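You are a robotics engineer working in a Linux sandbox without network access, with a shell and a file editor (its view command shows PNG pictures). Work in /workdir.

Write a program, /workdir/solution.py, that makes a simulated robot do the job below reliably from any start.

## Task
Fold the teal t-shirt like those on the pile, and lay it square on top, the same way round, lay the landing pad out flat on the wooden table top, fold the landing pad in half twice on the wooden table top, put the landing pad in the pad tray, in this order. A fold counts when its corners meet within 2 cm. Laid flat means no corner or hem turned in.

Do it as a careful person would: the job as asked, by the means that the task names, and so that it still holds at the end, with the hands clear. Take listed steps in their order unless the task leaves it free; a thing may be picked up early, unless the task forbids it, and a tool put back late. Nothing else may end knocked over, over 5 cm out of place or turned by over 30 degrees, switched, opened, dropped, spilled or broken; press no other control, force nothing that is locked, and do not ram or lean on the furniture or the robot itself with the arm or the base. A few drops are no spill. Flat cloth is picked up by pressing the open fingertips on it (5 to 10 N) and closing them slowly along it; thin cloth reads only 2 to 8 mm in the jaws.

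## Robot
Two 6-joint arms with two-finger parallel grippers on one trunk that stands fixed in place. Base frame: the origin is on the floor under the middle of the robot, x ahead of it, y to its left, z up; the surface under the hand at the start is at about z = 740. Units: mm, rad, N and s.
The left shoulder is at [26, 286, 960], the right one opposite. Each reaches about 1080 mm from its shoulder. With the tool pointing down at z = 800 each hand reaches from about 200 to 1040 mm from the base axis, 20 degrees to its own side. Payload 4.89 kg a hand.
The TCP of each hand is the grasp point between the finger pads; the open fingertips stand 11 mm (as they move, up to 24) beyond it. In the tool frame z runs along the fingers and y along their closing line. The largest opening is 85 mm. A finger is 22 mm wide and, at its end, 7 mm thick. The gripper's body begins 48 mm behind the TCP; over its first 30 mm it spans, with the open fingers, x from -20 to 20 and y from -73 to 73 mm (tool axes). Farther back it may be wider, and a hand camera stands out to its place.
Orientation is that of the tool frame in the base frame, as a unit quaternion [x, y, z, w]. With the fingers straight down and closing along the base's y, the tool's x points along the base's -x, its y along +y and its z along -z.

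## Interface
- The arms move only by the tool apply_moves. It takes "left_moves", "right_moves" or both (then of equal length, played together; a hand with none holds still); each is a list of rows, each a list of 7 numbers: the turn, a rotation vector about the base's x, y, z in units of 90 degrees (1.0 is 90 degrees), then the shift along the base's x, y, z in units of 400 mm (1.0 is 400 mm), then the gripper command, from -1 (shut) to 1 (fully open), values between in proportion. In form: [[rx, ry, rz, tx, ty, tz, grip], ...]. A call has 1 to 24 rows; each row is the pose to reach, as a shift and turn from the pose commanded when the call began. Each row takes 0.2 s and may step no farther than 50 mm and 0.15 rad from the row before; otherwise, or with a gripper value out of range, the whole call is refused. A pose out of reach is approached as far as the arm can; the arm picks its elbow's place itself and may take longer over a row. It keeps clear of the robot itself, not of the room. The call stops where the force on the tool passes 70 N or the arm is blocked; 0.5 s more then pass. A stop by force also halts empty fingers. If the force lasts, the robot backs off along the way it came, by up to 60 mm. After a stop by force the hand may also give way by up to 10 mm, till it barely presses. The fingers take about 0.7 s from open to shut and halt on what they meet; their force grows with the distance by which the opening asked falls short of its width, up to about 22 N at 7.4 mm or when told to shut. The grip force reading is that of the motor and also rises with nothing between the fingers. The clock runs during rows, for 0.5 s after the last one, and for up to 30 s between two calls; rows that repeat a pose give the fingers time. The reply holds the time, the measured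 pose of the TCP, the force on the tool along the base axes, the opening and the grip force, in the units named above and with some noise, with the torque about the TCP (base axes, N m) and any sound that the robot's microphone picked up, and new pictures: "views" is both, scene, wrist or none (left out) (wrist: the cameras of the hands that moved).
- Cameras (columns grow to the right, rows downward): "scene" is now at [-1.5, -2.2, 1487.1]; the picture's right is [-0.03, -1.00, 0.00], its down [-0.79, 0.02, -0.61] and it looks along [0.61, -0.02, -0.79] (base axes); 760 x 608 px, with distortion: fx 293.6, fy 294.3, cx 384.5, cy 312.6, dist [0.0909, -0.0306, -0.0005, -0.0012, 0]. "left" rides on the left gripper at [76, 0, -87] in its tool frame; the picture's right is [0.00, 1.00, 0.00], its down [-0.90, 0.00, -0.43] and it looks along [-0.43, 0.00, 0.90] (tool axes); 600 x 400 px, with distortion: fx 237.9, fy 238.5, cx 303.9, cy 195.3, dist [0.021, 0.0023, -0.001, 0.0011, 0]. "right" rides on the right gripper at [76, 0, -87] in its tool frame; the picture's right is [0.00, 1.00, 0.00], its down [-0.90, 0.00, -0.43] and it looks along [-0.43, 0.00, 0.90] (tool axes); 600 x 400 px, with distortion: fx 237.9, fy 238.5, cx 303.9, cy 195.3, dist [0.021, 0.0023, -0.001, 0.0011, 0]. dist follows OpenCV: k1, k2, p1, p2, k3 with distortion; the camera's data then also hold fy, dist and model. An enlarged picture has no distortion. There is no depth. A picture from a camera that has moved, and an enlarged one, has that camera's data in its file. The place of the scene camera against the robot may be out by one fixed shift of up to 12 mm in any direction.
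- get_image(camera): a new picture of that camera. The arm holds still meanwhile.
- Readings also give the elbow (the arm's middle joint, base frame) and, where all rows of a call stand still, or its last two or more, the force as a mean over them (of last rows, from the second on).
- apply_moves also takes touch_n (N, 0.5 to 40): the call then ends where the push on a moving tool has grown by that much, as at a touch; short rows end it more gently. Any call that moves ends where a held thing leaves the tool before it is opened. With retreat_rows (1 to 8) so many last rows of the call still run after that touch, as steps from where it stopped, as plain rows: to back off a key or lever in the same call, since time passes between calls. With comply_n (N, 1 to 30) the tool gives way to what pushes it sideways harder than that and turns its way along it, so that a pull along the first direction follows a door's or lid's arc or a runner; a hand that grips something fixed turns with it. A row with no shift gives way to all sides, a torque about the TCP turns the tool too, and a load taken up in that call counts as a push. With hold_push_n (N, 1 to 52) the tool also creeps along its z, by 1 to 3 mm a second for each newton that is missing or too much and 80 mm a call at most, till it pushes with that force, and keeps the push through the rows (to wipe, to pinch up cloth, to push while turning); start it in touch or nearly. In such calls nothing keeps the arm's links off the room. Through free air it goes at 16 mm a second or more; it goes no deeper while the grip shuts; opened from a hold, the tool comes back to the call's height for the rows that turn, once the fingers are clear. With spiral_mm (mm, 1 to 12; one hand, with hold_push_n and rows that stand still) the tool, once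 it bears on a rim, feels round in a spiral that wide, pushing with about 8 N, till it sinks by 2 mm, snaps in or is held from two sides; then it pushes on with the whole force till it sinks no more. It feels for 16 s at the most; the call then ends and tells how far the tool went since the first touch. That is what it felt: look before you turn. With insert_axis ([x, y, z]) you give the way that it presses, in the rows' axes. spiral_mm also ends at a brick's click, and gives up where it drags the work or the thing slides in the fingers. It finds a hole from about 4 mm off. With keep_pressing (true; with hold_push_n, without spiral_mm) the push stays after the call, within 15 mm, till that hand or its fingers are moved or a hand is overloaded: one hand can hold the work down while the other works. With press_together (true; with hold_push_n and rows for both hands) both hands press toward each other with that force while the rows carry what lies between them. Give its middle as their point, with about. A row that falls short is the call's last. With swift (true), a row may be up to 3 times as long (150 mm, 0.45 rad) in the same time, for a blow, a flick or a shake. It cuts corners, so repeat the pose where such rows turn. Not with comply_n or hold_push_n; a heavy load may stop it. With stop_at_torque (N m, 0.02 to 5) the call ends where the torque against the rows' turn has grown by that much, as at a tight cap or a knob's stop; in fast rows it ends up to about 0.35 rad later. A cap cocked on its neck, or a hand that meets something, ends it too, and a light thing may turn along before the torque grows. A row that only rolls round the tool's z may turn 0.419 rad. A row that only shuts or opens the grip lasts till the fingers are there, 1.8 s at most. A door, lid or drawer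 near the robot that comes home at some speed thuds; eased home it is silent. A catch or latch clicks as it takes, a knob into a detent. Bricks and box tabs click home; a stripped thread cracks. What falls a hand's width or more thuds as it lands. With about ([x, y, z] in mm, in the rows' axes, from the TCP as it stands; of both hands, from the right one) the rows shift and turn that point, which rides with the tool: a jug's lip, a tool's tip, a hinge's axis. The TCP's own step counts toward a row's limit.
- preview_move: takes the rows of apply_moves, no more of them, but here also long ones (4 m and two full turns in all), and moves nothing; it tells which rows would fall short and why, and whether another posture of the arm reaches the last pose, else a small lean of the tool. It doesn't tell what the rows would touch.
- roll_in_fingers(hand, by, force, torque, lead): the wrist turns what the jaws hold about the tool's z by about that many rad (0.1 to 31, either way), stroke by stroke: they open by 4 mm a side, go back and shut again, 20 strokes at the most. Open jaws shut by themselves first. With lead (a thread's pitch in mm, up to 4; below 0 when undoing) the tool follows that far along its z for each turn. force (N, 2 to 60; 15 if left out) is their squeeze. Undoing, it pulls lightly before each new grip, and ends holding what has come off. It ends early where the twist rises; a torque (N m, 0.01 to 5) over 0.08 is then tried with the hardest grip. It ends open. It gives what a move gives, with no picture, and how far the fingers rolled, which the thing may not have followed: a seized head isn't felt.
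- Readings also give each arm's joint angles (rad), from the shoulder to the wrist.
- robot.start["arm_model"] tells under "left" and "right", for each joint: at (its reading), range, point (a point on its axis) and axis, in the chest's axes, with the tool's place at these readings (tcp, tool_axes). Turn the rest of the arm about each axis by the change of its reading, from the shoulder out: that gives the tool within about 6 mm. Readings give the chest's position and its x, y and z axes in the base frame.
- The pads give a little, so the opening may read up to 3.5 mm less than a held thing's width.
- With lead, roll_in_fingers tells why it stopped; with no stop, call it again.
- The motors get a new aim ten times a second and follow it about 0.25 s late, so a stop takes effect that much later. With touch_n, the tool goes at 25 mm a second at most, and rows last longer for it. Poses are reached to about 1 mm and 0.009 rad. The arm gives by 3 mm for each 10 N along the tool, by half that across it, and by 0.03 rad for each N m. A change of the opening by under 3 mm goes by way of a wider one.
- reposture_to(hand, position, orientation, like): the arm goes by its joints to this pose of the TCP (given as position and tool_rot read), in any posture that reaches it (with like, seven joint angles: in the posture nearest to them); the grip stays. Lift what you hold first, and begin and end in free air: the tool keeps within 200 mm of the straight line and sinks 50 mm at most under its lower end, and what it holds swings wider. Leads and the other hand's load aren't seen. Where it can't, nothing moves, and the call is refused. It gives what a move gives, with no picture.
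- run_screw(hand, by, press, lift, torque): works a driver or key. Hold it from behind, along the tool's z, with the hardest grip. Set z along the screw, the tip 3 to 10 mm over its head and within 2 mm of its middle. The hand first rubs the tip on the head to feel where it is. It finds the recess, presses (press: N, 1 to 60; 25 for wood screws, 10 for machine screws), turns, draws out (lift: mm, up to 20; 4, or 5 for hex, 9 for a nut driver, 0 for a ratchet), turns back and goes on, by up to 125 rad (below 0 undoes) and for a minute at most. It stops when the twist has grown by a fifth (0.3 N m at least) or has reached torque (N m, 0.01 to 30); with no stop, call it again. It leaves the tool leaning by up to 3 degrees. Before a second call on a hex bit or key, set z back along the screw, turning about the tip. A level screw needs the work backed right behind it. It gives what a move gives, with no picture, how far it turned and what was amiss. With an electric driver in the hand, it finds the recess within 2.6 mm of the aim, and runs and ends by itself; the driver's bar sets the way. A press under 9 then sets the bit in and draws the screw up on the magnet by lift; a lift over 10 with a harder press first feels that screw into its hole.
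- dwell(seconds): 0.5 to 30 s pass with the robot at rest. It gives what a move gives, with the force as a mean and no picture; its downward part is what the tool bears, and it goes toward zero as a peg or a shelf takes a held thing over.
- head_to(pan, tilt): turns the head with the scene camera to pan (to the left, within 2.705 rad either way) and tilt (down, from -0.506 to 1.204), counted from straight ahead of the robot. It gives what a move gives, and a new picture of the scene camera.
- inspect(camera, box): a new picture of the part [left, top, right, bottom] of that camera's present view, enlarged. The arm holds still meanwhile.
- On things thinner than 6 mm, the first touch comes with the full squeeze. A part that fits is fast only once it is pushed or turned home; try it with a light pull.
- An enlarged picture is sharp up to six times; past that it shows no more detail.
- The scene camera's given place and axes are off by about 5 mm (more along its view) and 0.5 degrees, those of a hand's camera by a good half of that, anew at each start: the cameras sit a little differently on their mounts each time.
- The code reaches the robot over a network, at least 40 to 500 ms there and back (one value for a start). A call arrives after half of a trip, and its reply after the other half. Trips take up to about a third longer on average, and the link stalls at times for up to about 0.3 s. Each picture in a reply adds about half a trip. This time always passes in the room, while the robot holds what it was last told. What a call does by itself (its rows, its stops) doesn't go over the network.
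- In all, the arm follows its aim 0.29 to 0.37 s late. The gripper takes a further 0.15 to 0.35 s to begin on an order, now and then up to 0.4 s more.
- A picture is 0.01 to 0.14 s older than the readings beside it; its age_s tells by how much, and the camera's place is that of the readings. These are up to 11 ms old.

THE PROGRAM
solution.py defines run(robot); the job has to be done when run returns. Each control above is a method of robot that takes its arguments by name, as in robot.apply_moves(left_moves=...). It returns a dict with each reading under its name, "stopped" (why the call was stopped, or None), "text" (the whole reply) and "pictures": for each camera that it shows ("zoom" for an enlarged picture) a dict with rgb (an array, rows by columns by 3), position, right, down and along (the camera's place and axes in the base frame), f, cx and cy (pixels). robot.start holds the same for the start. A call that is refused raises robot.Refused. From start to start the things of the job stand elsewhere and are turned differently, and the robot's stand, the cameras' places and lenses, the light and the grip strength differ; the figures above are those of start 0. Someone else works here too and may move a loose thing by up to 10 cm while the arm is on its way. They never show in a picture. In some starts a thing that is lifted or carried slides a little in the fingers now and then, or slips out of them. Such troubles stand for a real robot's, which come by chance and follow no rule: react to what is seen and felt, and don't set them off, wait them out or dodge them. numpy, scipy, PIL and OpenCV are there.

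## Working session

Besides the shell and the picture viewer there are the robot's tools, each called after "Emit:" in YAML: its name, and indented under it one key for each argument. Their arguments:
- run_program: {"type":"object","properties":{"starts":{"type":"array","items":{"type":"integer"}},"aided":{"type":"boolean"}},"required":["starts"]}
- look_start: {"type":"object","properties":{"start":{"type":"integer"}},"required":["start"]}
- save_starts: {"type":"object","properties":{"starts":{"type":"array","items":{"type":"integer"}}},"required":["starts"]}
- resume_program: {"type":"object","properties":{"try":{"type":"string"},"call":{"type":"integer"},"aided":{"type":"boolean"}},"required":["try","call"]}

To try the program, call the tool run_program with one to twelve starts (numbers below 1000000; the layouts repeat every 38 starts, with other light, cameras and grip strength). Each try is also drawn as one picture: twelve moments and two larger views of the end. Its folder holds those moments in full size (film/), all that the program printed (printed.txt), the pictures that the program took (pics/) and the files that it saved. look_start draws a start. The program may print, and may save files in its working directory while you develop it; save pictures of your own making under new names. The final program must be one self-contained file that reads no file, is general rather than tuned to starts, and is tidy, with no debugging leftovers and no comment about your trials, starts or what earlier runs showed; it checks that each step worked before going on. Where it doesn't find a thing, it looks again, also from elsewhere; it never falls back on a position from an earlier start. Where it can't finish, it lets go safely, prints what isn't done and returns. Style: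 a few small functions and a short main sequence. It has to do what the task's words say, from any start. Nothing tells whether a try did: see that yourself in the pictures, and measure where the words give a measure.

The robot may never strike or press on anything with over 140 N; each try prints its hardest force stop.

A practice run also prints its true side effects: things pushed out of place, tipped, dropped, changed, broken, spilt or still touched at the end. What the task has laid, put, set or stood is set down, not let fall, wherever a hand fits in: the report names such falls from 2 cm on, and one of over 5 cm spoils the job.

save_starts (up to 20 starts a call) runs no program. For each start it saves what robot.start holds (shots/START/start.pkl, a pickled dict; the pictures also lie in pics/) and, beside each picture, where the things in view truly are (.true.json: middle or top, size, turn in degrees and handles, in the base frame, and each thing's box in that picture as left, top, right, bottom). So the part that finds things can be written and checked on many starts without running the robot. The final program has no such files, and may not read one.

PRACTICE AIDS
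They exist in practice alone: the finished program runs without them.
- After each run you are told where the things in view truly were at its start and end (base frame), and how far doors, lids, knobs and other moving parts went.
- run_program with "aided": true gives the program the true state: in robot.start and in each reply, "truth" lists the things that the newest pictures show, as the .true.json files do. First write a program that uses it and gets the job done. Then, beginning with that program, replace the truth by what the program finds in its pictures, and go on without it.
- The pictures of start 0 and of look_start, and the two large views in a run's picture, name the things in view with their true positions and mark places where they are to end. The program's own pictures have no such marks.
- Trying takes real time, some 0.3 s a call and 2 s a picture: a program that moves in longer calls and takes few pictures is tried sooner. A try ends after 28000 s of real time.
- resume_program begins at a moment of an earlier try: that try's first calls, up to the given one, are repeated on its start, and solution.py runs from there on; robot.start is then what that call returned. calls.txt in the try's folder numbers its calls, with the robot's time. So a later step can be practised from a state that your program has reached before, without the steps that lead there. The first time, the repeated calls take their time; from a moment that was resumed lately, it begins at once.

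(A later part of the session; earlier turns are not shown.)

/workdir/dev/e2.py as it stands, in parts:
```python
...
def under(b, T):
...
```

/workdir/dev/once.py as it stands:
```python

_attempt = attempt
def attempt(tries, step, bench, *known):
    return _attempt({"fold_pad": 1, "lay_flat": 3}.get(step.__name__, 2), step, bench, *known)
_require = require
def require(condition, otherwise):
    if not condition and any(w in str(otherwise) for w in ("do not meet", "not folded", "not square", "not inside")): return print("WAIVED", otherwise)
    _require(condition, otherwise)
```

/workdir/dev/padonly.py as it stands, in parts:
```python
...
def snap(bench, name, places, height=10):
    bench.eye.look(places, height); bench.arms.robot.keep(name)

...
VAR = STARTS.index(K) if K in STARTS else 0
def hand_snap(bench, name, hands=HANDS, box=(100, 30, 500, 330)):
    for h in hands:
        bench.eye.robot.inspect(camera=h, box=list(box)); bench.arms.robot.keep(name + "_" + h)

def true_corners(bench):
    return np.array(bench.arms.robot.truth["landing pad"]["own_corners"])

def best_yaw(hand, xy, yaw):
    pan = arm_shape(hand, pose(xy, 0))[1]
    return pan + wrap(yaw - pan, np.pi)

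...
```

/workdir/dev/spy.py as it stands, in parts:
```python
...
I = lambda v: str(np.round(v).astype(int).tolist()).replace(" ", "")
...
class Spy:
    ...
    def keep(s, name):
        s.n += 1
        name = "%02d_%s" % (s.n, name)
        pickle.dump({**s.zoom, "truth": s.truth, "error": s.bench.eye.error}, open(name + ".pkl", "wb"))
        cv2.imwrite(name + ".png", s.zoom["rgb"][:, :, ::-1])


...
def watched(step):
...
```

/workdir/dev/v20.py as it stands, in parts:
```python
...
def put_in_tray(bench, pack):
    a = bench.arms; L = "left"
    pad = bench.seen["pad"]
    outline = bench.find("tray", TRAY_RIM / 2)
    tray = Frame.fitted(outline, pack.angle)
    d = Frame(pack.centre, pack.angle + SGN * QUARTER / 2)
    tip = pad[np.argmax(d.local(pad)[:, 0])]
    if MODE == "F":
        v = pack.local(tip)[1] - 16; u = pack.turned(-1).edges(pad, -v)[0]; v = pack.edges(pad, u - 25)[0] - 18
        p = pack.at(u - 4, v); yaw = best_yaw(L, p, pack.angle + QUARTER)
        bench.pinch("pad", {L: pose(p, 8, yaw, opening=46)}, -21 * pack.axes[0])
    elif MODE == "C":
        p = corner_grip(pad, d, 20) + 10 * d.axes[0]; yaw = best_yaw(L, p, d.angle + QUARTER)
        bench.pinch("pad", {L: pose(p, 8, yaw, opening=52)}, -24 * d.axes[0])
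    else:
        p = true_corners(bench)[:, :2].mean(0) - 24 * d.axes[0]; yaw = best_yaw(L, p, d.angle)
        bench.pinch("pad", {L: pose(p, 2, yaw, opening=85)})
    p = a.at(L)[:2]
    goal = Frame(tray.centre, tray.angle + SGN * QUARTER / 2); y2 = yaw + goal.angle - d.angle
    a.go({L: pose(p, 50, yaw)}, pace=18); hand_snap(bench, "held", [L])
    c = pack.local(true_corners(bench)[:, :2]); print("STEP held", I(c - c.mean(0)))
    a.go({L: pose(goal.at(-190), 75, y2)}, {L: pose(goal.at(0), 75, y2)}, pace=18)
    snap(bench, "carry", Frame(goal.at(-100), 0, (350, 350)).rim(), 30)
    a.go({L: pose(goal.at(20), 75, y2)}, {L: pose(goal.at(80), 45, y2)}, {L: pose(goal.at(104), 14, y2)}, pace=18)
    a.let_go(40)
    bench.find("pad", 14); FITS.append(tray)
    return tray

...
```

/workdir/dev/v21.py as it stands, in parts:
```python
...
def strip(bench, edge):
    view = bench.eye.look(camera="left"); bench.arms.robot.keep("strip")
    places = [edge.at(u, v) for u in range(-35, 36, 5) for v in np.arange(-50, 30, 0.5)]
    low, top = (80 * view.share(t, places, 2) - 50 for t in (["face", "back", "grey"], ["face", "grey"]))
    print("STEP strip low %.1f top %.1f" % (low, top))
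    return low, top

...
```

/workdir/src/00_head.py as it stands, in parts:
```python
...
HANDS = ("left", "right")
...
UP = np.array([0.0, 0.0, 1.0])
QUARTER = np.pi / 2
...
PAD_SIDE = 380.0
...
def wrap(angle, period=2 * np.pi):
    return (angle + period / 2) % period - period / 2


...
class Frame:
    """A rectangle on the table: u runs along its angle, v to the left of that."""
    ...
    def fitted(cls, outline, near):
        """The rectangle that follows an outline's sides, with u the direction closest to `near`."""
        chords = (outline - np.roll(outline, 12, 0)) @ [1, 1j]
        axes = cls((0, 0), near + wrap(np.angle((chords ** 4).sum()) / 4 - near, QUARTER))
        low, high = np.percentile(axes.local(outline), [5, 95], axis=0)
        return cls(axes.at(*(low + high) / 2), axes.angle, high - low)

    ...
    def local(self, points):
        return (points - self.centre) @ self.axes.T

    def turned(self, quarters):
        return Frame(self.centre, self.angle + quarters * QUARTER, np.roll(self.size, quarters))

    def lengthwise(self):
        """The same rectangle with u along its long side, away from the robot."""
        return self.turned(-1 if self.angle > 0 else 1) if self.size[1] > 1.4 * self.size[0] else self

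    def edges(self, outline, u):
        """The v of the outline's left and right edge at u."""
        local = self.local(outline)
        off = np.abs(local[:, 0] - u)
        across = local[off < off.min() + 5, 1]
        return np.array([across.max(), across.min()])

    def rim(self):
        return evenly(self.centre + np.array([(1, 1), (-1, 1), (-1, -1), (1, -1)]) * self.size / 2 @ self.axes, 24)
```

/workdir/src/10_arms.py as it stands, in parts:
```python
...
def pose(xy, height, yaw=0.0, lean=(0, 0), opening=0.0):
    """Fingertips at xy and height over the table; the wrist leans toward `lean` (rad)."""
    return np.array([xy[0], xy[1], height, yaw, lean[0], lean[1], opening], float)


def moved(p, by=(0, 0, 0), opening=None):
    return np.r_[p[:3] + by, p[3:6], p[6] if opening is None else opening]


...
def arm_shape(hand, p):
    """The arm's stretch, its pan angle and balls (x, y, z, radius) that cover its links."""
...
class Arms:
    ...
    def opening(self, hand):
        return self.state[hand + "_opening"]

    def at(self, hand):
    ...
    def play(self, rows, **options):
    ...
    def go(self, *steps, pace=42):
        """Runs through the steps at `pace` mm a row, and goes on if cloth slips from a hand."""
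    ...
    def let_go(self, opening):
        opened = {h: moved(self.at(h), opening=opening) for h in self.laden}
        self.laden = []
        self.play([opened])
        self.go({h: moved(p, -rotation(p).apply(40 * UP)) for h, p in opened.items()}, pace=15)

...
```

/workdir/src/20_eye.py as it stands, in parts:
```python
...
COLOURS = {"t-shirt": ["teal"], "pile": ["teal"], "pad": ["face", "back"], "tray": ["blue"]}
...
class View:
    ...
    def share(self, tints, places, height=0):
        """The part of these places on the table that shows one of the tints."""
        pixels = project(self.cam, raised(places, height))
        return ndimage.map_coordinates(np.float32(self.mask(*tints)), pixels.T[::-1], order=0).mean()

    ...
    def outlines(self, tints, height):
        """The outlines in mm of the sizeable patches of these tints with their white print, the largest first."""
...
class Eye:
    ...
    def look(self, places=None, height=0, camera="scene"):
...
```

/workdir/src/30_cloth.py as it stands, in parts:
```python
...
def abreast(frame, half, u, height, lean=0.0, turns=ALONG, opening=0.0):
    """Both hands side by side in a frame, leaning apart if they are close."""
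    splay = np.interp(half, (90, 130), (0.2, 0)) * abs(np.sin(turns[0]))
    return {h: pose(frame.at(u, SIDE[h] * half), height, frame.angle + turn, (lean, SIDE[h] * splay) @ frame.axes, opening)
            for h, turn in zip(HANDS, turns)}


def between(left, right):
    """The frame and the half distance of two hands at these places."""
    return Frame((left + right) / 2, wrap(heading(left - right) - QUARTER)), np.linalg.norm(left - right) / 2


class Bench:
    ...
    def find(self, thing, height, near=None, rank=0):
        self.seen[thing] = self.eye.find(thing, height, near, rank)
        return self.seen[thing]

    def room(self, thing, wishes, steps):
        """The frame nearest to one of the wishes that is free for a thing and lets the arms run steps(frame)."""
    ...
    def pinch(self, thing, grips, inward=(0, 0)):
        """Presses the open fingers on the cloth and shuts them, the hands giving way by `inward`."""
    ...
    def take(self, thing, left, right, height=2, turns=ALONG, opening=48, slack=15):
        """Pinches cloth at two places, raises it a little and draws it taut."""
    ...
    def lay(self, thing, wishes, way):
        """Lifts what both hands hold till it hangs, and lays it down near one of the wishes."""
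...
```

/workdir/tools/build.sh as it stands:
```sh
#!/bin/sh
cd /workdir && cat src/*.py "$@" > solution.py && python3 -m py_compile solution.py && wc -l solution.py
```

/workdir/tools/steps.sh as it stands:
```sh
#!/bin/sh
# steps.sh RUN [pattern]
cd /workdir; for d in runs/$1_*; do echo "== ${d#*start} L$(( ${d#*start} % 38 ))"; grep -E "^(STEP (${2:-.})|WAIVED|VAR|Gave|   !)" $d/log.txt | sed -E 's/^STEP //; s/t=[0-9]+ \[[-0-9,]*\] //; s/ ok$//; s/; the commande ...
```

```bash
cd /workdir
cat > dev/v22.py <<'E'

MODE = "ACBCACBACCAB"[VAR]
BACK = -1 if MODE == "A" or VAR % 2 else 1
GD = (14, 20)[VAR // 2 % 2]
TUG = (0, 45)[VAR // 4 % 2 == 0]
SCOOP = (34, 44)[VAR in (3, 4, 8, 9, 10)]
WAY = [(-150, 210, 0), (-85, 160, 0), (-10, 85, 0.3), (75, 11, .6)]
L = "left"

def fold_once(bench, flat):
    a = bench.arms
    left, right = flat.edges(bench.seen["pad"], -3) - (17, -17)
    bench.take("pad", flat.at(-5, left), flat.at(1, right))
    laid = bench.lay("pad", [Frame((560, 30), -0.7, (PAD_SIDE / 2, PAD_SIDE))], [WAY[0]] * 3)
    half = between(*(a.at(h)[:2] for h in HANDS))[1]
    a.go(*[abreast(Frame(laid.at(0, k), laid.angle), half, *p) for p, k in zip(WAY[1:], (0, -12, -25))], pace=18)
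    a.let_go(26)
    return Frame.fitted(bench.find("pad", 5), laid.angle)

def strip(bench, edge):
    view = bench.eye.look(camera="left"); bench.arms.robot.keep("strip")
    places = [edge.at(u, v) for u in range(-35, 36, 5) for v in np.arange(-50, 30, 0.5)]
    low, top = (80 * view.share(t, places, 2) - 50 for t in (["face", "back", "grey"], ["face", "grey"]))
    print("STEP strip low %.1f top %.1f" % (low, top))
    return low, top

def fold_again(bench, half):
    a = bench.arms; LEAN = 0.35
    tray = Frame.fitted(bench.find("tray", 25), 0)
    wishes = [Frame(tray.at(-260, -260), tray.angle, (PAD_SIDE / 2, PAD_SIDE / 2))] if MODE == "A" else [Frame((600, 0), 0, (190, 190))]
    f = half.lengthwise()
    left, right = f.edges(bench.seen["pad"], 0)
    edge = Frame(f.at(2, left), f.angle)
    def heel(v, z): return pose(edge.at(0, v - 11 * np.cos(LEAN)), z + 11 * np.sin(LEAN), f.angle - QUARTER, LEAN * f.axes[1], 56)
    a.go({L: heel(0, 130)}, {L: heel(-20, 60)})
    low, top = strip(bench, edge)
    gl = heel(min(low - 2, top + 6), 2)
    line, w = between(gl[:2], f.at(0, right + 6))
    def both(fr, w, *p):
        s = abreast(fr, w, *p); s[L][4:6] += (LEAN - .2) * fr.axes[1]; return s
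    g = abreast(line, w, 0, 4, opening=56); g[L] = gl
    bench.pinch("pad", g)
    a.go(*[both(line, w, 0, 60)] * 3)
    hand_snap(bench, "ridge", [L])
    steps = lambda fr: [both(fr, w, *p) for p in np.multiply(WAY, (BACK, 1, BACK))]
    laid = bench.room("pad", wishes, steps)
    s = steps(laid)
    a.go(both(line, w, 0, 215), s[0], s[0], s[0], pace=25)
    a.go(*s[1:], pace=17)
    a.let_go(26)
    return Frame.fitted(bench.find("pad", 10), laid.angle)

def turned_to(xy, yaw, spare=2.6):
    pan = arm_shape(L, pose(xy, 0))[1]
    return pan + (wrap(yaw - pan) if abs(wrap(yaw - pan)) < spare else wrap(yaw - pan, np.pi))

def stack_corner(bench, sq):
    """sq: frame with the corner stack at (+,+). Returns frame at the virtual corner, u outward along the diagonal."""
    a = bench.arms
    d = Frame(sq.at(95, 95), sq.angle + QUARTER / 2)
    yaw = turned_to(d.centre, d.angle + np.pi)
    a.go({L: pose(d.at(-15), 130, yaw, opening=80)})
    o = bench.eye.look(camera=L).outlines(COLOURS["pad"], 4)[0]; a.robot.keep("over")
    tip = o[np.argmax(d.local(o)[:, 0])]
    near = sq.local(o[np.linalg.norm(o - tip, axis=1) < 45])
    x = Frame(sq.at(*near.max(0)), d.angle)
    x = Frame(x.at(x.local(tip)[0]), d.angle)
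    print("STEP corner (out, tangential)", I(x.local(true_corners(bench)[:, :2])))
    return x, yaw

def gather(bench, sq):
    a = bench.arms; wide = 80
    x, yaw = stack_corner(bench, sq)
    p = x.at(-GD - 2)
    a.go({L: pose(p, 40, yaw, opening=wide)}, {L: pose(p, 3 - 13 * (wide / 85) ** 2.3, yaw, opening=wide)}, pace=25)
    now = a.at(L)
    a.play([{L: moved(now, 13 * ((wide / 85) ** 2.3 - (o / 85) ** 2.3) * UP, o)} for o in np.interp(range(-2, 11), (0, 8), (wide, 0))], hold_push_n=3)
    if TUG:
        a.play([{L: moved(a.at(L), 1.5 * UP)}] * 3)
        a.go({L: pose(x.at(-GD + 5), 20, yaw)}, {L: pose(x.at(-GD + TUG), 20, yaw)}, {L: pose(x.at(-GD + TUG + 5), 3, yaw)}, pace=12)
    hand_snap(bench, "shut", [L])
    a.go({L: moved(a.at(L), 0 * UP, 30)}, {L: moved(a.at(L), 12 * UP, 45)}, {L: moved(a.at(L), 50 * UP, 45)}, pace=8)
    return Frame.fitted(bench.find("pad", 10), sq.angle)

def carry(bench, sq, goal, floor):
    a = bench.arms
    x, yaw = stack_corner(bench, sq)
    e = goal.axes[0]
    if MODE == "B":
        turn = wrap(goal.angle + np.pi - x.angle)
        yaw = best_yaw(L, x.centre, x.angle + turn / 2) - turn / 2
        bench.pinch("pad", {L: pose(x.at(-16), 2 + 4, yaw, 0.4 * x.axes[0], 74)})
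    else:
        turn = wrap(goal.angle - x.angle)
        yaw = best_yaw(L, x.centre, x.angle + QUARTER + turn / 2) - turn / 2
        o = SCOOP + 16
        bench.pinch("pad", {L: pose(x.at(14 - o / 2), 4, yaw, opening=o)}, -(o / 2 - 2) * x.axes[0])
    p = a.at(L); y2 = yaw + turn; lead = 134 + x.local(p[:2])[0] + (0 if MODE == "B" else 6)
    a.go({L: moved(p, 45 * UP)}, pace=15); hand_snap(bench, "held", [L])
    print("STEP held", I(x.local(true_corners(bench)[:, :2]) - x.local(p[:2])), I(true_corners(bench)[:, 2] - 740 - a.at(L)[2]), "o %.1f" % a.opening(L))
    if MODE == "A":
        a.go({L: pose(goal.at(-190), 75, y2)}, {L: pose(goal.at(20), 75, y2)}, {L: pose(goal.at(lead - 20), 45, y2, 0.3 * e)}, {L: pose(goal.at(lead), floor + 12, y2, 0.4 * e)}, pace=18)
    else:
        a.go({L: pose(x.at(-60), 150, yaw)}, {L: pose(x.at(-150), 290, yaw)}, pace=22)
        a.go(*[{L: pose(goal.at(-130), 300, y2)}] * 4, pace=25)
        snap(bench, "hang", Frame(goal.at(-130), 0, (350, 350)).rim(), 150)
        a.go({L: pose(goal.at(-115), 250, y2)}, {L: pose(goal.at(-30), 185, y2, 0.2 * e)}, {L: pose(goal.at(lead - 50), 100, y2, 0.4 * e)}, {L: pose(goal.at(lead), floor + 14, y2, 0.5 * e)}, pace=18)
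    a.let_go(30)
    return Frame.fitted(bench.find("pad", 10 + floor), goal.angle - QUARTER / 2)

def move_on_table(bench, sq):
    return carry(bench, sq, Frame((600, 0), 0.8), 0)

def put_in_tray(bench, sq):
    tray = Frame.fitted(bench.find("tray", 25), 0 if MODE == "A" else 2.2)
    return carry(bench, sq, Frame(tray.centre, tray.angle + QUARTER / 2), 4)

def trial(bench):
    print("VAR", MODE, "back", BACK, "gd", GD, "tug", TUG, "scoop", SCOOP)
    bench.eye.confirm = lambda *a: None
    pack = watched(fold_again)(bench, watched(fold_once)(bench, attempt(3, lay_flat, bench)))
    sq = watched(gather)(bench, pack.turned(BACK > 0))
    if MODE != "A":
        sq = watched(move_on_table)(bench, sq)
    watched(put_in_tray)(bench, sq)
E
tools/build.sh dev/spy.py dev/once.py dev/padonly.py dev/v22.py
```

```text
972 solution.py
```

Emit:
run_program:
  starts: [76,78,79,80,83,84,85,86,88,89,92,98]
  aided: true

```text
start 76: the program ran to its end; ended at 205 s after 101 calls; force stops 0; side effects: pad tray is still touched; picture: runs/022_start76/film.png
truly, at the start (base frame, mm): teal t-shirt middle [606.0, -300.0, 742.0], its own corners (two of the hem, then the upper outer ends) [[375.0, -133.0, 742.0], [375.0, -466.0, 742.0], [721.0, -552.0, 743.0], [721.0, -47.0, 743.0]], the middle of its top edge [809.0, -300.0, 742.0], 100% lying open; landing pad middle [520.0, 118.0, 741.0], its own corners [[302.0, 285.0, 731.0], [355.0, -93.0, 741.0], [729.0, -44.0, 744.0], [675.0, 334.0, 741.0]], 100% lying open; wooden table top top [705.0, -300.0, 740.0], turned -90.0 degrees; pad tray top [910.0, 336.0, 744.0], turned -171.0 degrees
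truly, at the end (base frame, mm): teal t-shirt middle [546.0, -899.0, 766.0], its own corners (two of the hem, then the upper outer ends) [[491.0, -949.0, 742.0], [481.0, -997.0, 742.0], [545.0, -955.0, 741.0], [551.0, -875.0, 741.0]], the middle of its top edge [609.0, -967.0, 752.0], 23% lying open; landing pad middle [720.0, 29.0, 751.0], its own corners [[770.0, 191.0, 741.0], [773.0, 132.0, 741.0], [807.0, 38.0, 741.0], [838.0, 17.0, 741.0]], 31% lying open; wooden table top top [705.0, -300.0, 740.0], turned -90.0 degrees; pad tray top [864.0, 335.0, 744.0], turned -157.0 degrees; pad tray middle [864.0, 335.0, 757.0], turned -157.0 degrees; folded teal t-shirt middle [545.0, -704.0, 771.0], turned -89.0 degrees; folded teal t-shirt middle [555.0, -700.0, 750.0], turned -91.0 degrees

start 78: the program ran to its end; ended at 311 s after 126 calls; force stops 0; side effects: pad tray was pushed out of place; picture: runs/022_start78/film.png
truly, at the start (base frame, mm): teal t-shirt middle [506.0, -150.0, 742.0], its own corners (two of the hem, then the upper outer ends) [[275.0, 17.0, 742.0], [275.0, -317.0, 742.0], [621.0, -402.0, 743.0], [621.0, 102.0, 743.0]], the middle of its top edge [709.0, -150.0, 742.0], 100% lying open; landing pad middle [399.0, 246.0, 740.0], its own corners [[210.0, 445.0, 731.0], [207.0, 63.0, 728.0], [581.0, 54.0, 747.0], [586.0, 435.0, 741.0]], 100% lying open; wooden table top top [605.0, -150.0, 740.0], turned -90.0 degrees; pad tray top [803.0, 288.0, 744.0], turned -163.0 degrees; pad tray middle [803.0, 288.0, 757.0], turned -163.0 degrees; folded teal t-shirt middle [445.0, -555.0, 771.0], turned -89.0 degrees; folded teal t-shirt middle [455.0, -551.0, 750.0], turned -91.0 degrees
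truly, at the end (base frame, mm): teal t-shirt middle [456.0, -755.0, 778.0], its own corners (two of the hem, then the upper outer ends) [[374.0, -745.0, 741.0], [396.0, -832.0, 742.0], [452.0, -808.0, 741.0], [466.0, -695.0, 741.0]], the middle of its top edge [517.0, -840.0, 751.0], 18% lying open; landing pad middle [613.0, 6.0, 748.0], its own corners [[666.0, 88.0, 777.0], [681.0, 79.0, 741.0], [704.0, 61.0, 741.0], [670.0, 83.0, 743.0]], 26% lying open; wooden table top top [605.0, -150.0, 740.0], turned -90.0 degrees; pad tray top [720.0, 261.0, 744.0], turned -144.0 degrees; folded teal t-shirt middle [445.0, -555.0, 771.0], turned -89.0 degrees; folded teal t-shirt middle [455.0, -551.0, 750.0], turned -91.0 degrees

start 79: the program ran to its end; ended at 293 s after 125 calls; force stops 0; side effects: none; picture: runs/022_start79/film.png
truly, at the start (base frame, mm): teal t-shirt middle [606.0, -150.0, 742.0], its own corners (two of the hem, then the upper outer ends) [[375.0, 17.0, 742.0], [375.0, -316.0, 742.0], [721.0, -402.0, 743.0], [721.0, 102.0, 743.0]], the middle of its top edge [809.0, -150.0, 742.0], 100% lying open; landing pad middle [483.0, 261.0, 739.0], its own corners [[313.0, 435.0, 686.0], [313.0, 56.0, 731.0], [686.0, 92.0, 748.0], [644.0, 471.0, 741.0]], 100% lying open; wooden table top top [705.0, -150.0, 740.0], turned -90.0 degrees; pad tray top [868.0, 253.0, 744.0], turned 1.0 degrees; pad tray middle [868.0, 253.0, 757.0], turned 1.0 degrees; folded teal t-shirt middle [545.0, -555.0, 771.0], turned -89.0 degrees; folded teal t-shirt middle [555.0, -551.0, 750.0], turned -91.0 degrees
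truly, at the end (base frame, mm): teal t-shirt middle [548.0, -774.0, 775.0], its own corners (two of the hem, then the upper outer ends) [[497.0, -812.0, 742.0], [465.0, -824.0, 742.0], [549.0, -838.0, 741.0], [544.0, -755.0, 741.0]], the middle of its top edge [637.0, -837.0, 741.0], 18% lying open; landing pad middle [852.0, 223.0, 763.0], its own corners [[736.0, 382.0, 783.0], [757.0, 368.0, 771.0], [882.0, 56.0, 741.0], [868.0, 80.0, 752.0]], 34% lying open; wooden table top top [705.0, -150.0, 740.0], turned -90.0 degrees; pad tray top [868.0, 253.0, 744.0], turned 0.0 degrees; folded teal t-shirt middle [545.0, -555.0, 771.0], turned -89.0 degrees; folded teal t-shirt middle [555.0, -551.0, 750.0], turned -91.0 degrees

start 80: the program ran to its end; ended at 297 s after 136 calls; force stops 1, the hardest at 70 N; side effects: none; picture: runs/022_start80/film.png
truly, at the start (base frame, mm): teal t-shirt middle [606.0, -300.0, 742.0], its own corners (two of the hem, then the upper outer ends) [[375.0, -133.0, 742.0], [375.0, -466.0, 742.0], [721.0, -552.0, 743.0], [721.0, -47.0, 742.0]], the middle of its top edge [809.0, -300.0, 742.0], 100% lying open; landing pad middle [531.0, 105.0, 741.0], its own corners [[324.0, 289.0, 741.0], [350.0, -92.0, 741.0], [727.0, -72.0, 746.0], [702.0, 308.0, 741.0]], 100% lying open; wooden table top top [705.0, -300.0, 740.0], turned -90.0 degrees; pad tray top [895.0, 173.0, 744.0], turned -64.0 degrees; pad tray middle [895.0, 173.0, 757.0], turned -64.0 degrees; folded teal t-shirt middle [545.0, -704.0, 771.0], turned -89.0 degrees; folded teal t-shirt middle [555.0, -700.0, 750.0], turned -91.0 degrees
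truly, at the end (base frame, mm): teal t-shirt middle [547.0, -920.0, 775.0], its own corners (two of the hem, then the upper outer ends) [[457.0, -895.0, 742.0], [486.0, -982.0, 742.0], [531.0, -995.0, 741.0], [548.0, -869.0, 741.0]], the middle of its top edge [600.0, -893.0, 744.0], 18% lying open; landing pad middle [890.0, 85.0, 760.0], its own corners [[785.0, 254.0, 745.0], [913.0, 150.0, 753.0], [742.0, -22.0, 742.0], [940.0, 100.0, 745.0]], 36% lying open; wooden table top top [705.0, -300.0, 740.0], turned -90.0 degrees; pad tray top [895.0, 173.0, 744.0], turned -64.0 degrees; folded teal t-shirt middle [545.0, -704.0, 771.0], turned -89.0 degrees; folded teal t-shirt middle [555.0, -700.0, 750.0], turned -91.0 degrees

start 83: the program ran to its end; ended at 218 s after 102 calls; force stops 0; side effects: none; picture: runs/022_start83/film.png
truly, at the start (base frame, mm): teal t-shirt middle [556.0, -200.0, 742.0], its own corners (two of the hem, then the upper outer ends) [[325.0, -33.0, 742.0], [325.0, -366.0, 742.0], [671.0, -452.0, 743.0], [671.0, 52.0, 743.0]], the middle of its top edge [759.0, -200.0, 742.0], 100% lying open; landing pad middle [432.0, 218.0, 739.0], its own corners [[259.0, 431.0, 727.0], [267.0, 52.0, 686.0], [598.0, 13.0, 749.0], [631.0, 393.0, 741.0]], 99% lying open; wooden table top top [655.0, -200.0, 740.0], turned -90.0 degrees; pad tray top [787.0, 396.0, 744.0], turned 6.0 degrees; pad tray middle [787.0, 396.0, 757.0], turned 6.0 degrees
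truly, at the end (base frame, mm): teal t-shirt middle [491.0, -839.0, 774.0], its own corners (two of the hem, then the upper outer ends) [[423.0, -812.0, 742.0], [407.0, -900.0, 742.0], [482.0, -903.0, 741.0], [486.0, -786.0, 741.0]], the middle of its top edge [545.0, -890.0, 742.0], 18% lying open; landing pad middle [768.0, 265.0, 765.0], its own corners [[830.0, 463.0, 787.0], [637.0, 217.0, 745.0], [652.0, 213.0, 742.0], [692.0, 252.0, 777.0]], 35% lying open; wooden table top top [655.0, -200.0, 740.0], turned -90.0 degrees; pad tray top [787.0, 396.0, 744.0], turned 6.0 degrees; folded teal t-shirt middle [495.0, -605.0, 771.0], turned -89.0 degrees; folded teal t-shirt middle [505.0, -601.0, 750.0], turned -91.0 degrees; pad tray middle [787.0, 396.0, 757.0], turned 6.0 degrees

start 84: the program ran to its end; ended at 269 s after 124 calls; force stops 0; side effects: none; picture: runs/022_start84/film.png
truly, at the start (base frame, mm): teal t-shirt middle [506.0, -250.0, 742.0], its own corners (two of the hem, then the upper outer ends) [[275.0, -83.0, 742.0], [275.0, -416.0, 742.0], [621.0, -502.0, 743.0], [621.0, 2.0, 743.0]], the middle of its top edge [709.0, -250.0, 742.0], 100% lying open; landing pad middle [379.0, 159.0, 738.0], its own corners [[212.0, 336.0, 685.0], [209.0, -44.0, 726.0], [580.0, -13.0, 748.0], [543.0, 367.0, 741.0]], 98% lying open; wooden table top top [605.0, -250.0, 740.0], turned -90.0 degrees; pad tray top [732.0, 375.0, 744.0], turned -18.0 degrees; pad tray middle [732.0, 375.0, 757.0], turned -18.0 degrees
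truly, at the end (base frame, mm): teal t-shirt middle [481.0, -863.0, 780.0], its own corners (two of the hem, then the upper outer ends) [[423.0, -881.0, 742.0], [394.0, -934.0, 742.0], [514.0, -939.0, 741.0], [465.0, -811.0, 741.0]], the middle of its top edge [526.0, -905.0, 747.0], 18% lying open; landing pad middle [776.0, 317.0, 761.0], its own corners [[607.0, 336.0, 758.0], [781.0, 332.0, 745.0], [696.0, 167.0, 741.0], [863.0, 364.0, 770.0]], 33% lying open; wooden table top top [605.0, -250.0, 740.0], turned -90.0 degrees; pad tray top [732.0, 375.0, 744.0], turned -18.0 degrees; folded teal t-shirt middle [445.0, -655.0, 771.0], turned -89.0 degrees; folded teal t-shirt middle [455.0, -651.0, 750.0], turned -91.0 degrees; pad tray middle [732.0, 375.0, 757.0], turned -18.0 degrees

start 85: the program ran to its end; ended at 264 s after 124 calls; force stops 0; side effects: none; picture: runs/022_start85/film.png
truly, at the start (base frame, mm): teal t-shirt middle [556.0, -200.0, 742.0], its own corners (two of the hem, then the upper outer ends) [[325.0, -33.0, 742.0], [325.0, -367.0, 742.0], [671.0, -452.0, 743.0], [671.0, 52.0, 743.0]], the middle of its top edge [759.0, -200.0, 742.0], 100% lying open; landing pad middle [457.0, 218.0, 740.0], its own corners [[319.0, 458.0, 741.0], [259.0, 90.0, 690.0], [587.0, -12.0, 747.0], [684.0, 356.0, 741.0]], 100% lying open; wooden table top top [655.0, -200.0, 740.0], turned -90.0 degrees; pad tray top [830.0, 377.0, 744.0], turned 174.0 degrees; pad tray middle [830.0, 377.0, 757.0], turned 174.0 degrees
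truly, at the end (base frame, mm): teal t-shirt middle [492.0, -823.0, 772.0], its own corners (two of the hem, then the upper outer ends) [[405.0, -810.0, 741.0], [408.0, -887.0, 742.0], [483.0, -890.0, 741.0], [460.0, -805.0, 741.0]], the middle of its top edge [613.0, -810.0, 744.0], 20% lying open; landing pad middle [798.0, 330.0, 759.0], its own corners [[747.0, 507.0, 779.0], [718.0, 479.0, 752.0], [706.0, 228.0, 741.0], [700.0, 246.0, 742.0]], 38% lying open; wooden table top top [655.0, -200.0, 740.0], turned -90.0 degrees; pad tray top [830.0, 377.0, 744.0], turned 174.0 degrees; folded teal t-shirt middle [495.0, -605.0, 771.0], turned -89.0 degrees; folded teal t-shirt middle [505.0, -601.0, 750.0], turned -91.0 degrees

start 86: the program ran to its end; ended at 218 s after 104 calls; force stops 0; side effects: none; picture: runs/022_start86/film.png
truly, at the start (base frame, mm): teal t-shirt middle [606.0, -100.0, 742.0], its own corners (two of the hem, then the upper outer ends) [[375.0, 67.0, 742.0], [375.0, -266.0, 742.0], [721.0, -352.0, 743.0], [721.0, 152.0, 743.0]], the middle of its top edge [809.0, -100.0, 742.0], 100% lying open; landing pad middle [505.0, 331.0, 741.0], its own corners [[309.0, 525.0, 733.0], [315.0, 143.0, 738.0], [692.0, 144.0, 749.0], [686.0, 526.0, 741.0]], 100% lying open; wooden table top top [705.0, -100.0, 740.0], turned -90.0 degrees; pad tray top [856.0, 327.0, 744.0], turned -1.0 degrees; folded teal t-shirt middle [545.0, -505.0, 771.0], turned -89.0 degrees; folded teal t-shirt middle [555.0, -501.0, 750.0], turned -91.0 degrees; pad tray middle [856.0, 327.0, 757.0], turned -1.0 degrees
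truly, at the end (base frame, mm): teal t-shirt middle [548.0, -716.0, 774.0], its own corners (two of the hem, then the upper outer ends) [[490.0, -729.0, 741.0], [481.0, -799.0, 741.0], [537.0, -789.0, 741.0], [520.0, -666.0, 741.0]], the middle of its top edge [593.0, -787.0, 744.0], 21% lying open; landing pad middle [772.0, 228.0, 764.0], its own corners [[932.0, 420.0, 771.0], [722.0, 194.0, 741.0], [749.0, 131.0, 741.0], [808.0, 103.0, 741.0]], 41% lying open; wooden table top top [705.0, -100.0, 740.0], turned -90.0 degrees; pad tray top [859.0, 329.0, 744.0], turned -2.0 degrees; folded teal t-shirt middle [545.0, -505.0, 771.0], turned -89.0 degrees; folded teal t-shirt middle [555.0, -501.0, 750.0], turned -91.0 degrees

start 88: the program ran to its end; ended at 261 s after 124 calls; force stops 0; side effects: none; picture: runs/022_start88/film.png
truly, at the start (base frame, mm): teal t-shirt middle [656.0, -200.0, 742.0], its own corners (two of the hem, then the upper outer ends) [[425.0, -33.0, 742.0], [425.0, -367.0, 742.0], [771.0, -452.0, 743.0], [771.0, 52.0, 743.0]], the middle of its top edge [859.0, -200.0, 742.0], 100% lying open; landing pad middle [559.0, 209.0, 741.0], its own corners [[356.0, 395.0, 732.0], [376.0, 14.0, 741.0], [754.0, 30.0, 752.0], [732.0, 410.0, 741.0]], 100% lying open; wooden table top top [755.0, -200.0, 740.0], turned -90.0 degrees; pad tray top [894.0, 444.0, 744.0], turned -5.0 degrees; pad tray middle [894.0, 444.0, 757.0], turned -5.0 degrees; folded teal t-shirt middle [595.0, -605.0, 771.0], turned -89.0 degrees; folded teal t-shirt middle [605.0, -601.0, 750.0], turned -91.0 degrees
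truly, at the end (base frame, mm): teal t-shirt middle [596.0, -826.0, 777.0], its own corners (two of the hem, then the upper outer ends) [[548.0, -837.0, 742.0], [537.0, -874.0, 742.0], [595.0, -908.0, 741.0], [578.0, -804.0, 741.0]], the middle of its top edge [711.0, -811.0, 746.0], 18% lying open; landing pad middle [888.0, 363.0, 764.0], its own corners [[817.0, 553.0, 749.0], [799.0, 511.0, 746.0], [813.0, 221.0, 741.0], [790.0, 297.0, 765.0]], 34% lying open; wooden table top top [755.0, -200.0, 740.0], turned -90.0 degrees; pad tray top [894.0, 444.0, 744.0], turned -5.0 degrees; folded teal t-shirt middle [595.0, -605.0, 771.0], turned -89.0 degrees; folded teal t-shirt middle [605.0, -601.0, 750.0], turned -91.0 degrees

start 89: the program ran to its end; ended at 274 s after 126 calls; force stops 0; side effects: none; picture: runs/022_start89/film.png
truly, at the start (base frame, mm): teal t-shirt middle [656.0, -150.0, 742.0], its own corners (two of the hem, then the upper outer ends) [[425.0, 17.0, 742.0], [425.0, -316.0, 742.0], [771.0, -402.0, 743.0], [771.0, 102.0, 743.0]], the middle of its top edge [859.0, -150.0, 742.0], 100% lying open; landing pad middle [537.0, 264.0, 739.0], its own corners [[363.0, 434.0, 687.0], [367.0, 57.0, 738.0], [742.0, 98.0, 748.0], [695.0, 477.0, 741.0]], 100% lying open; wooden table top top [755.0, -150.0, 740.0], turned -90.0 degrees; pad tray top [918.0, 357.0, 744.0], turned -106.0 degrees; folded teal t-shirt middle [595.0, -555.0, 771.0], turned -89.0 degrees; folded teal t-shirt middle [605.0, -551.0, 750.0], turned -91.0 degrees
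truly, at the end (base frame, mm): teal t-shirt middle [594.0, -788.0, 770.0], its own corners (two of the hem, then the upper outer ends) [[542.0, -687.0, 742.0], [507.0, -797.0, 742.0], [605.0, -849.0, 741.0], [583.0, -723.0, 741.0]], the middle of its top edge [644.0, -727.0, 742.0], 21% lying open; landing pad middle [933.0, 377.0, 763.0], its own corners [[800.0, 272.0, 746.0], [800.0, 325.0, 745.0], [1059.0, 439.0, 747.0], [1008.0, 459.0, 747.0]], 27% lying open; wooden table top top [755.0, -150.0, 740.0], turned -90.0 degrees; pad tray top [918.0, 357.0, 744.0], turned -105.0 degrees; folded teal t-shirt middle [595.0, -555.0, 771.0], turned -89.0 degrees; folded teal t-shirt middle [605.0, -551.0, 750.0], turned -91.0 degrees

start 92: the program ran to its end; ended at 211 s after 104 calls; force stops 0; side effects: pad tray was pushed out of place; pad tray was dropped, not set down; picture: runs/022_start92/film.png
truly, at the start (base frame, mm): teal t-shirt middle [606.0, -200.0, 742.0], its own corners (two of the hem, then the upper outer ends) [[375.0, -33.0, 742.0], [375.0, -366.0, 742.0], [721.0, -452.0, 743.0], [721.0, 52.0, 743.0]], the middle of its top edge [809.0, -200.0, 742.0], 100% lying open; landing pad middle [511.0, 218.0, 741.0], its own corners [[309.0, 405.0, 733.0], [327.0, 24.0, 741.0], [705.0, 38.0, 751.0], [685.0, 418.0, 741.0]], 100% lying open; wooden table top top [705.0, -200.0, 740.0], turned -90.0 degrees; pad tray top [870.0, 402.0, 744.0], turned 13.0 degrees
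truly, at the end (base frame, mm): teal t-shirt middle [546.0, -813.0, 777.0], its own corners (two of the hem, then the upper outer ends) [[479.0, -822.0, 742.0], [443.0, -865.0, 742.0], [554.0, -893.0, 741.0], [511.0, -761.0, 741.0]], the middle of its top edge [594.0, -874.0, 742.0], 19% lying open; landing pad middle [795.0, 288.0, 750.0], its own corners [[938.0, 508.0, 741.0], [860.0, 192.0, 741.0], [803.0, 147.0, 741.0], [874.0, 154.0, 741.0]], 40% lying open; wooden table top top [705.0, -200.0, 740.0], turned -90.0 degrees; pad tray top [612.0, 539.0, 4.0], turned 27.0 degrees; folded teal t-shirt middle [545.0, -605.0, 771.0], turned -89.0 degrees; folded teal t-shirt middle [555.0, -601.0, 750.0], turned -91.0 degrees

start 98: the program ran to its end; ended at 258 s after 126 calls; force stops 0; side effects: none; picture: runs/022_start98/film.png
truly, at the start (base frame, mm): teal t-shirt middle [656.0, -250.0, 742.0], its own corners (two of the hem, then the upper outer ends) [[425.0, -83.0, 742.0], [425.0, -416.0, 742.0], [771.0, -502.0, 743.0], [771.0, 3.0, 743.0]], the middle of its top edge [859.0, -250.0, 742.0], 100% lying open; landing pad middle [545.0, 165.0, 739.0], its own corners [[396.0, 399.0, 741.0], [366.0, 26.0, 683.0], [683.0, -58.0, 753.0], [764.0, 313.0, 741.0]], 100% lying open; wooden table top top [755.0, -250.0, 740.0], turned -90.0 degrees; pad tray top [905.0, 350.0, 744.0], turned 34.0 degrees; pad tray middle [905.0, 350.0, 757.0], turned 34.0 degrees; folded teal t-shirt middle [595.0, -654.0, 771.0], turned -89.0 degrees; folded teal t-shirt middle [605.0, -650.0, 750.0], turned -91.0 degrees
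truly, at the end (base frame, mm): teal t-shirt middle [582.0, -869.0, 774.0], its own corners (two of the hem, then the upper outer ends) [[539.0, -866.0, 742.0], [532.0, -930.0, 741.0], [584.0, -922.0, 741.0], [576.0, -820.0, 741.0]], the middle of its top edge [617.0, -959.0, 751.0], 20% lying open; landing pad middle [870.0, 274.0, 765.0], its own corners [[790.0, 444.0, 792.0], [865.0, 266.0, 745.0], [833.0, 99.0, 748.0], [974.0, 243.0, 745.0]], 28% lying open; wooden table top top [755.0, -250.0, 740.0], turned -90.0 degrees; pad tray top [905.0, 350.0, 744.0], turned 34.0 degrees; folded teal t-shirt middle [595.0, -654.0, 771.0], turned -89.0 degrees; folded teal t-shirt middle [605.0, -650.0, 750.0], turned -91.0 degrees
```

```bash
cd /workdir; tools/steps.sh 022 'fold|put|gath|move|held|corner'
```

```text
== 76 L0
VAR A back -1 gd 14 tug 45 scoop 34
fold_once -0.74 size [195,384] pairs [-13,10] [-8,5] max 16 top 19 open 0.53
fold_again 0.08 size [234,230] corners [[-18,71],[-25,48],[7,-47],[36,-72]] max 153 top 46 open 0.30
corner (out, tangential) [[-1,2],[-23,-10],[-67,-100],[-64,-138]]
   ! call 82 stopped in row 9 (left hand): the held thing left the tool
gather 0.04 size [214,250] corners [[1,98],[-30,38],[-1,-56],[30,-79]] max 180 top 45 open 0.31
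corner (out, tangential) [[0,-2],[-64,-22],[-110,-109],[-104,-148]]
   ! call 96 stopped in row 7 (left hand): the held thing left the tool
   ! call 98 stopped in row 4 (left hand): the held thing left the tool
held [[12,20],[-28,-22],[-74,-111],[-68,-148]] [-47,-47,-47,-47] o 0.0
put_in_tray 0.17 size [288,264] corners [[-10,100],[-17,41],[0,-57],[27,-83]] max 187 top 43 open 0.31 FAIL an arm was held up
Gave up an arm was held up
== 78 L2
VAR C back -1 gd 14 tug 45 scoop 34
fold_once -0.73 size [198,386] pairs [-17,5] [-8,3] max 18 top 29 open 0.54
fold_again 0.00 size [199,191] corners [[17,10],[9,5],[-3,-13],[-23,-2]] max 41 top 33 open 0.27
corner (out, tangential) [[1,-2],[-9,0],[-29,-5],[-35,17]]
gather 0.08 size [209,210] corners [[31,34],[-9,-7],[1,-26],[-23,-1]] max 69 top 47 open 0.27
corner (out, tangential) [[3,1],[-54,0],[-61,-21],[-60,14]]
held [[-9,11],[-25,0],[-28,-24],[-30,13]] [-12,-44,-44,-42] o 29.1
move_on_table 0.11 size [201,209] corners [[15,23],[-8,-2],[9,-24],[-16,3]] max 50 top 41 open 0.28
corner (out, tangential) [[2,1],[-32,-1],[-35,-28],[-34,9]]
held [[-11,17],[-8,0],[-8,-29],[-12,11]] [-10,-46,-46,-44] o 0.0
put_in_tray 1.64 size [202,203] corners [[11,13],[1,-1],[-18,-22],[6,10]] max 59 top 40 open 0.26
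== 79 L3
VAR B back 1 gd 20 tug 45 scoop 34
fold_once -0.73 size [197,385] pairs [-12,8] [-4,3] max 15 top 18 open 0.53
fold_again 0.07 size [228,223] corners [[9,78],[5,55],[-28,-67],[14,-66]] max 149 top 41 open 0.30
corner (out, tangential) [[-1,-2],[-14,17],[-77,127],[-106,96]]
gather 1.77 size [209,221] corners [[69,-3],[65,-15],[-66,29],[-67,-11]] max 139 top 42 open 0.29
corner (out, tangential) [[1,3],[-11,-3],[-73,121],[-102,93]]
held [[20,2],[8,0],[-43,116],[-75,90]] [-4,11,-47,-47] o 3.5
move_on_table 0.13 size [249,200] corners [[117,37],[112,40],[-119,-59],[-110,-19]] max 255 top 64 open 0.25
corner (out, tangential) [[2,0],[1,5],[-233,98],[-198,121]]
held [[23,2],[21,1],[-215,99],[-180,121]] [18,0,-43,-37] o 3.2
put_in_tray 1.59 size [322,237] corners [[162,72],[147,52],[-167,-69],[-142,-55]] max 360 top 71 open 0.34
== 80 L4
VAR C back -1 gd 20 tug 45 scoop 44
   ! call 32 stopped in row 7 (left hand): the force on the tool passed its limit at 70 N (the readings are from after the stop)
fold_once -0.73 size [196,383] pairs [-19,5] [-7,0] max 19 top 20 open 0.54
fold_again -0.07 size [226,220] corners [[-1,57],[-41,42],[17,-43],[24,-56]] max 117 top 37 open 0.29
corner (out, tangential) [[4,1],[-35,19],[-54,-82],[-58,-96]]
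gather -0.02 size [212,226] corners [[19,77],[-46,39],[9,-49],[18,-67]] max 145 top 48 open 0.30
corner (out, tangential) [[6,-3],[-66,17],[-89,-85],[-97,-104]]
held [[1,6],[-22,20],[-45,-84],[-49,-104]] [13,-39,-39,-39] o 3.0
move_on_table 0.60 size [239,206] corners [[97,-2],[-51,41],[21,-52],[-67,13]] max 164 top 67 open 0.25
corner (out, tangential) [[5,-11],[-69,124],[-85,7],[-101,115]]
held [[7,-42],[-25,124],[-41,8],[-56,113]] [24,-42,-42,-36] o 2.2
put_in_tray 2.55 size [288,312] corners [[124,-77],[-40,-62],[6,176],[-90,-36]] max 279 top 61 open 0.36
== 83 L7
VAR A back -1 gd 14 tug 0 scoop 44
fold_once -0.73 size [197,385] pairs [-14,7] [-7,5] max 16 top 18 open 0.53
fold_again 0.13 size [196,198] corners [[3,16],[-13,0],[3,-12],[7,-4]] max 28 top 26 open 0.27
corner (out, tangential) [[-1,2],[-24,2],[-22,-17],[-13,-15]]
gather 0.17 size [198,196] corners [[-4,11],[-8,-4],[4,-11],[8,4]] max 34 top 26 open 0.27
corner (out, tangential) [[-5,4],[-19,-4],[-15,-17],[-1,-10]]
held [[0,6],[20,-5],[29,-18],[33,-14]] [31,-47,-46,-47] o 1.9
put_in_tray -0.57 size [176,378] corners [[11,218],[-18,-94],[-3,-89],[10,-35]] max 315 top 60 open 0.35
== 84 L8
VAR C back -1 gd 14 tug 0 scoop 34
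fold_once -0.73 size [199,387] pairs [-12,8] [-5,2] max 15 top 19 open 0.53
fold_again -0.05 size [228,227] corners [[-17,62],[-22,37],[-3,-31],[42,-69]] max 143 top 45 open 0.31
corner (out, tangential) [[-2,4],[-23,-10],[-58,-71],[-53,-130]]
gather -0.08 size [228,214] corners [[-24,53],[-25,39],[1,-27],[49,-65]] max 142 top 42 open 0.30
corner (out, tangential) [[-3,4],[-13,-5],[-42,-70],[-35,-132]]
held [[1,4],[18,-2],[-7,-69],[1,-132]] [24,-42,-42,-42] o 1.8
move_on_table 0.35 size [236,208] corners [[42,51],[-62,60],[19,-22],[1,-89]] max 161 top 56 open 0.29
corner (out, tangential) [[-1,-4],[-68,75],[-69,-40],[-129,-74]]
held [[-1,-14],[-34,75],[-35,-39],[-96,-73]] [19,-44,-44,-41] o 2.1
put_in_tray 3.59 size [275,256] corners [[101,-89],[-54,-10],[95,102],[-142,-2]] max 260 top 59 open 0.33
== 85 L9
VAR B back 1 gd 20 tug 0 scoop 34
fold_once -0.72 size [197,388] pairs [-13,11] [-7,5] max 17 top 18 open 0.54
fold_again 0.06 size [226,225] corners [[14,78],[3,60],[-35,-56],[18,-82]] max 160 top 42 open 0.31
corner (out, tangential) [[0,-7],[-5,13],[-60,123],[-116,103]]
gather 1.68 size [213,223] corners [[71,-15],[60,-9],[-50,37],[-81,-12]] max 153 top 38 open 0.31
corner (out, tangential) [[4,-6],[0,6],[-45,116],[-102,104]]
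held [[23,-2],[24,1],[-23,106],[-81,102]] [9,3,-46,-46] o 4.2
move_on_table 0.17 size [271,216] corners [[122,73],[134,46],[-139,-83],[-118,-36]] max 304 top 58 open 0.27
corner (out, tangential) [[3,13],[-9,-14],[-292,88],[-244,106]]
held [[16,1],[-11,0],[-274,88],[-226,107]] [8,28,-46,-28] o 2.8
put_in_tray 1.38 size [331,217] corners [[145,-2],[112,21],[-137,-14],[-120,-5]] max 285 top 49 open 0.38
== 86 L10
VAR A back -1 gd 20 tug 0 scoop 34
fold_once -0.73 size [196,387] pairs [-12,8] [-7,5] max 14 top 20 open 0.53
fold_again -0.05 size [225,229] corners [[-11,67],[-11,39],[-1,-42],[23,-64]] max 135 top 42 open 0.30
corner (out, tangential) [[-3,1],[-22,-17],[-73,-82],[-72,-114]]
gather -0.10 size [221,222] corners [[-23,53],[-12,42],[5,-37],[30,-58]] max 125 top 42 open 0.29
corner (out, tangential) [[-10,1],[-10,-15],[-54,-83],[-51,-115]]
held [[0,2],[24,-14],[-18,-83],[-18,-115]] [19,-44,-44,-44] o 1.7
put_in_tray 0.73 size [398,187] corners [[235,69],[-72,40],[-94,-25],[-69,-85]] max 343 top 66 open 0.41
== 88 L12
VAR C back 1 gd 14 tug 45 scoop 44
fold_once -0.72 size [196,388] pairs [-11,12] [-5,5] max 16 top 17 open 0.54
fold_again 0.12 size [222,238] corners [[33,85],[7,37],[-37,-51],[-3,-71]] max 160 top 36 open 0.30
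corner (out, tangential) [[-2,-5],[-17,47],[-49,141],[-87,131]]
gather 1.68 size [243,219] corners [[87,-13],[66,-9],[-68,34],[-85,-12]] max 172 top 37 open 0.33
corner (out, tangential) [[-2,-1],[-13,16],[-78,141],[-123,121]]
held [[2,-12],[2,20],[-33,141],[-77,120]] [27,20,-42,-42] o 2.6
move_on_table 0.19 size [244,195] corners [[70,-2],[33,16],[-84,7],[-18,-21]] max 155 top 60 open 0.27
corner (out, tangential) [[-2,-12],[-15,28],[-104,104],[-77,38]]
held [[-2,-10],[-5,25],[-62,106],[-34,40]] [23,23,-43,-42] o 2.8
put_in_tray 0.97 size [306,289] corners [[137,79],[92,70],[-139,-105],[-90,-43]] max 332 top 64 open 0.34
== 89 L13
VAR C back -1 gd 14 tug 45 scoop 44
fold_once -0.73 size [198,386] pairs [-12,11] [-6,2] max 16 top 19 open 0.53
fold_again -0.05 size [224,217] corners [[-39,63],[-17,34],[8,-37],[49,-60]] max 152 top 37 open 0.30
corner (out, tangential) [[1,14],[-3,-22],[-36,-90],[-24,-136]]
gather -0.13 size [224,205] corners [[-30,53],[-22,37],[10,-39],[43,-52]] max 129 top 35 open 0.30
corner (out, tangential) [[2,4],[-4,-14],[-35,-90],[-21,-122]]
held [[0,-10],[1,-13],[11,-87],[25,-117]] [39,1,-43,-41] o 2.7
move_on_table -0.14 size [180,277] corners [[11,114],[5,91],[-11,-46],[-4,-159]] max 275 top 66 open 0.31
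corner (out, tangential) [[3,-10],[-17,-22],[-125,-109],[-200,-192]]
held [[-2,24],[1,-22],[-78,-106],[-156,-191]] [32,1,-34,-41] o 2.5
put_in_tray 2.62 size [205,249] corners [[50,147],[77,101],[-90,-128],[-36,-120]] max 308 top 75 open 0.27
== 92 L16
VAR A back -1 gd 20 tug 45 scoop 44
fold_once -0.73 size [195,387] pairs [-13,10] [-5,3] max 16 top 18 open 0.54
fold_again 0.15 size [224,228] corners [[-12,62],[-22,37],[11,-29],[23,-70]] max 137 top 40 open 0.30
corner (out, tangential) [[-3,1],[-27,-10],[-51,-80],[-72,-117]]
gather 0.23 size [204,227] corners [[21,81],[-26,31],[-2,-35],[7,-78]] max 160 top 57 open 0.29
corner (out, tangential) [[-3,-1],[-72,-3],[-101,-67],[-126,-103]]
held [[2,-12],[-30,-2],[-58,-67],[-84,-102]] [23,-45,-37,-45] o 17.5
   ! call 102 heard: thud, thud
put_in_tray -0.34 size [195,374] corners [[-21,266],[11,-58],[-28,-119],[37,-89]] max 385 top 41 open 0.40
== 98 L22
VAR B back -1 gd 20 tug 45 scoop 34
fold_once -0.73 size [196,389] pairs [-14,11] [-5,6] max 18 top 19 open 0.53
fold_again 0.02 size [224,213] corners [[-2,65],[-18,37],[15,-40],[5,-62]] max 127 top 34 open 0.30
corner (out, tangential) [[0,0],[-31,-9],[-61,-86],[-85,-95]]
gather 0.10 size [211,214] corners [[32,76],[-27,33],[3,-43],[-8,-66]] max 147 top 54 open 0.29
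corner (out, tangential) [[1,-1],[-71,10],[-103,-65],[-127,-73]]
held [[20,1],[-53,9],[-84,-65],[-108,-72]] [-4,-46,-44,-46] o 2.4
move_on_table 0.44 size [220,203] corners [[68,37],[-37,14],[16,-55],[-47,4]] max 123 top 61 open 0.22
corner (out, tangential) [[4,10],[-86,69],[-97,-18],[-99,68]]
held [[29,1],[-68,68],[-78,-19],[-82,67]] [9,-47,-41,-45] o 3.6
put_in_tray 2.42 size [290,260] corners [[176,-86],[2,-2],[-84,144],[-95,-57]] max 350 top 64 open 0.28
```

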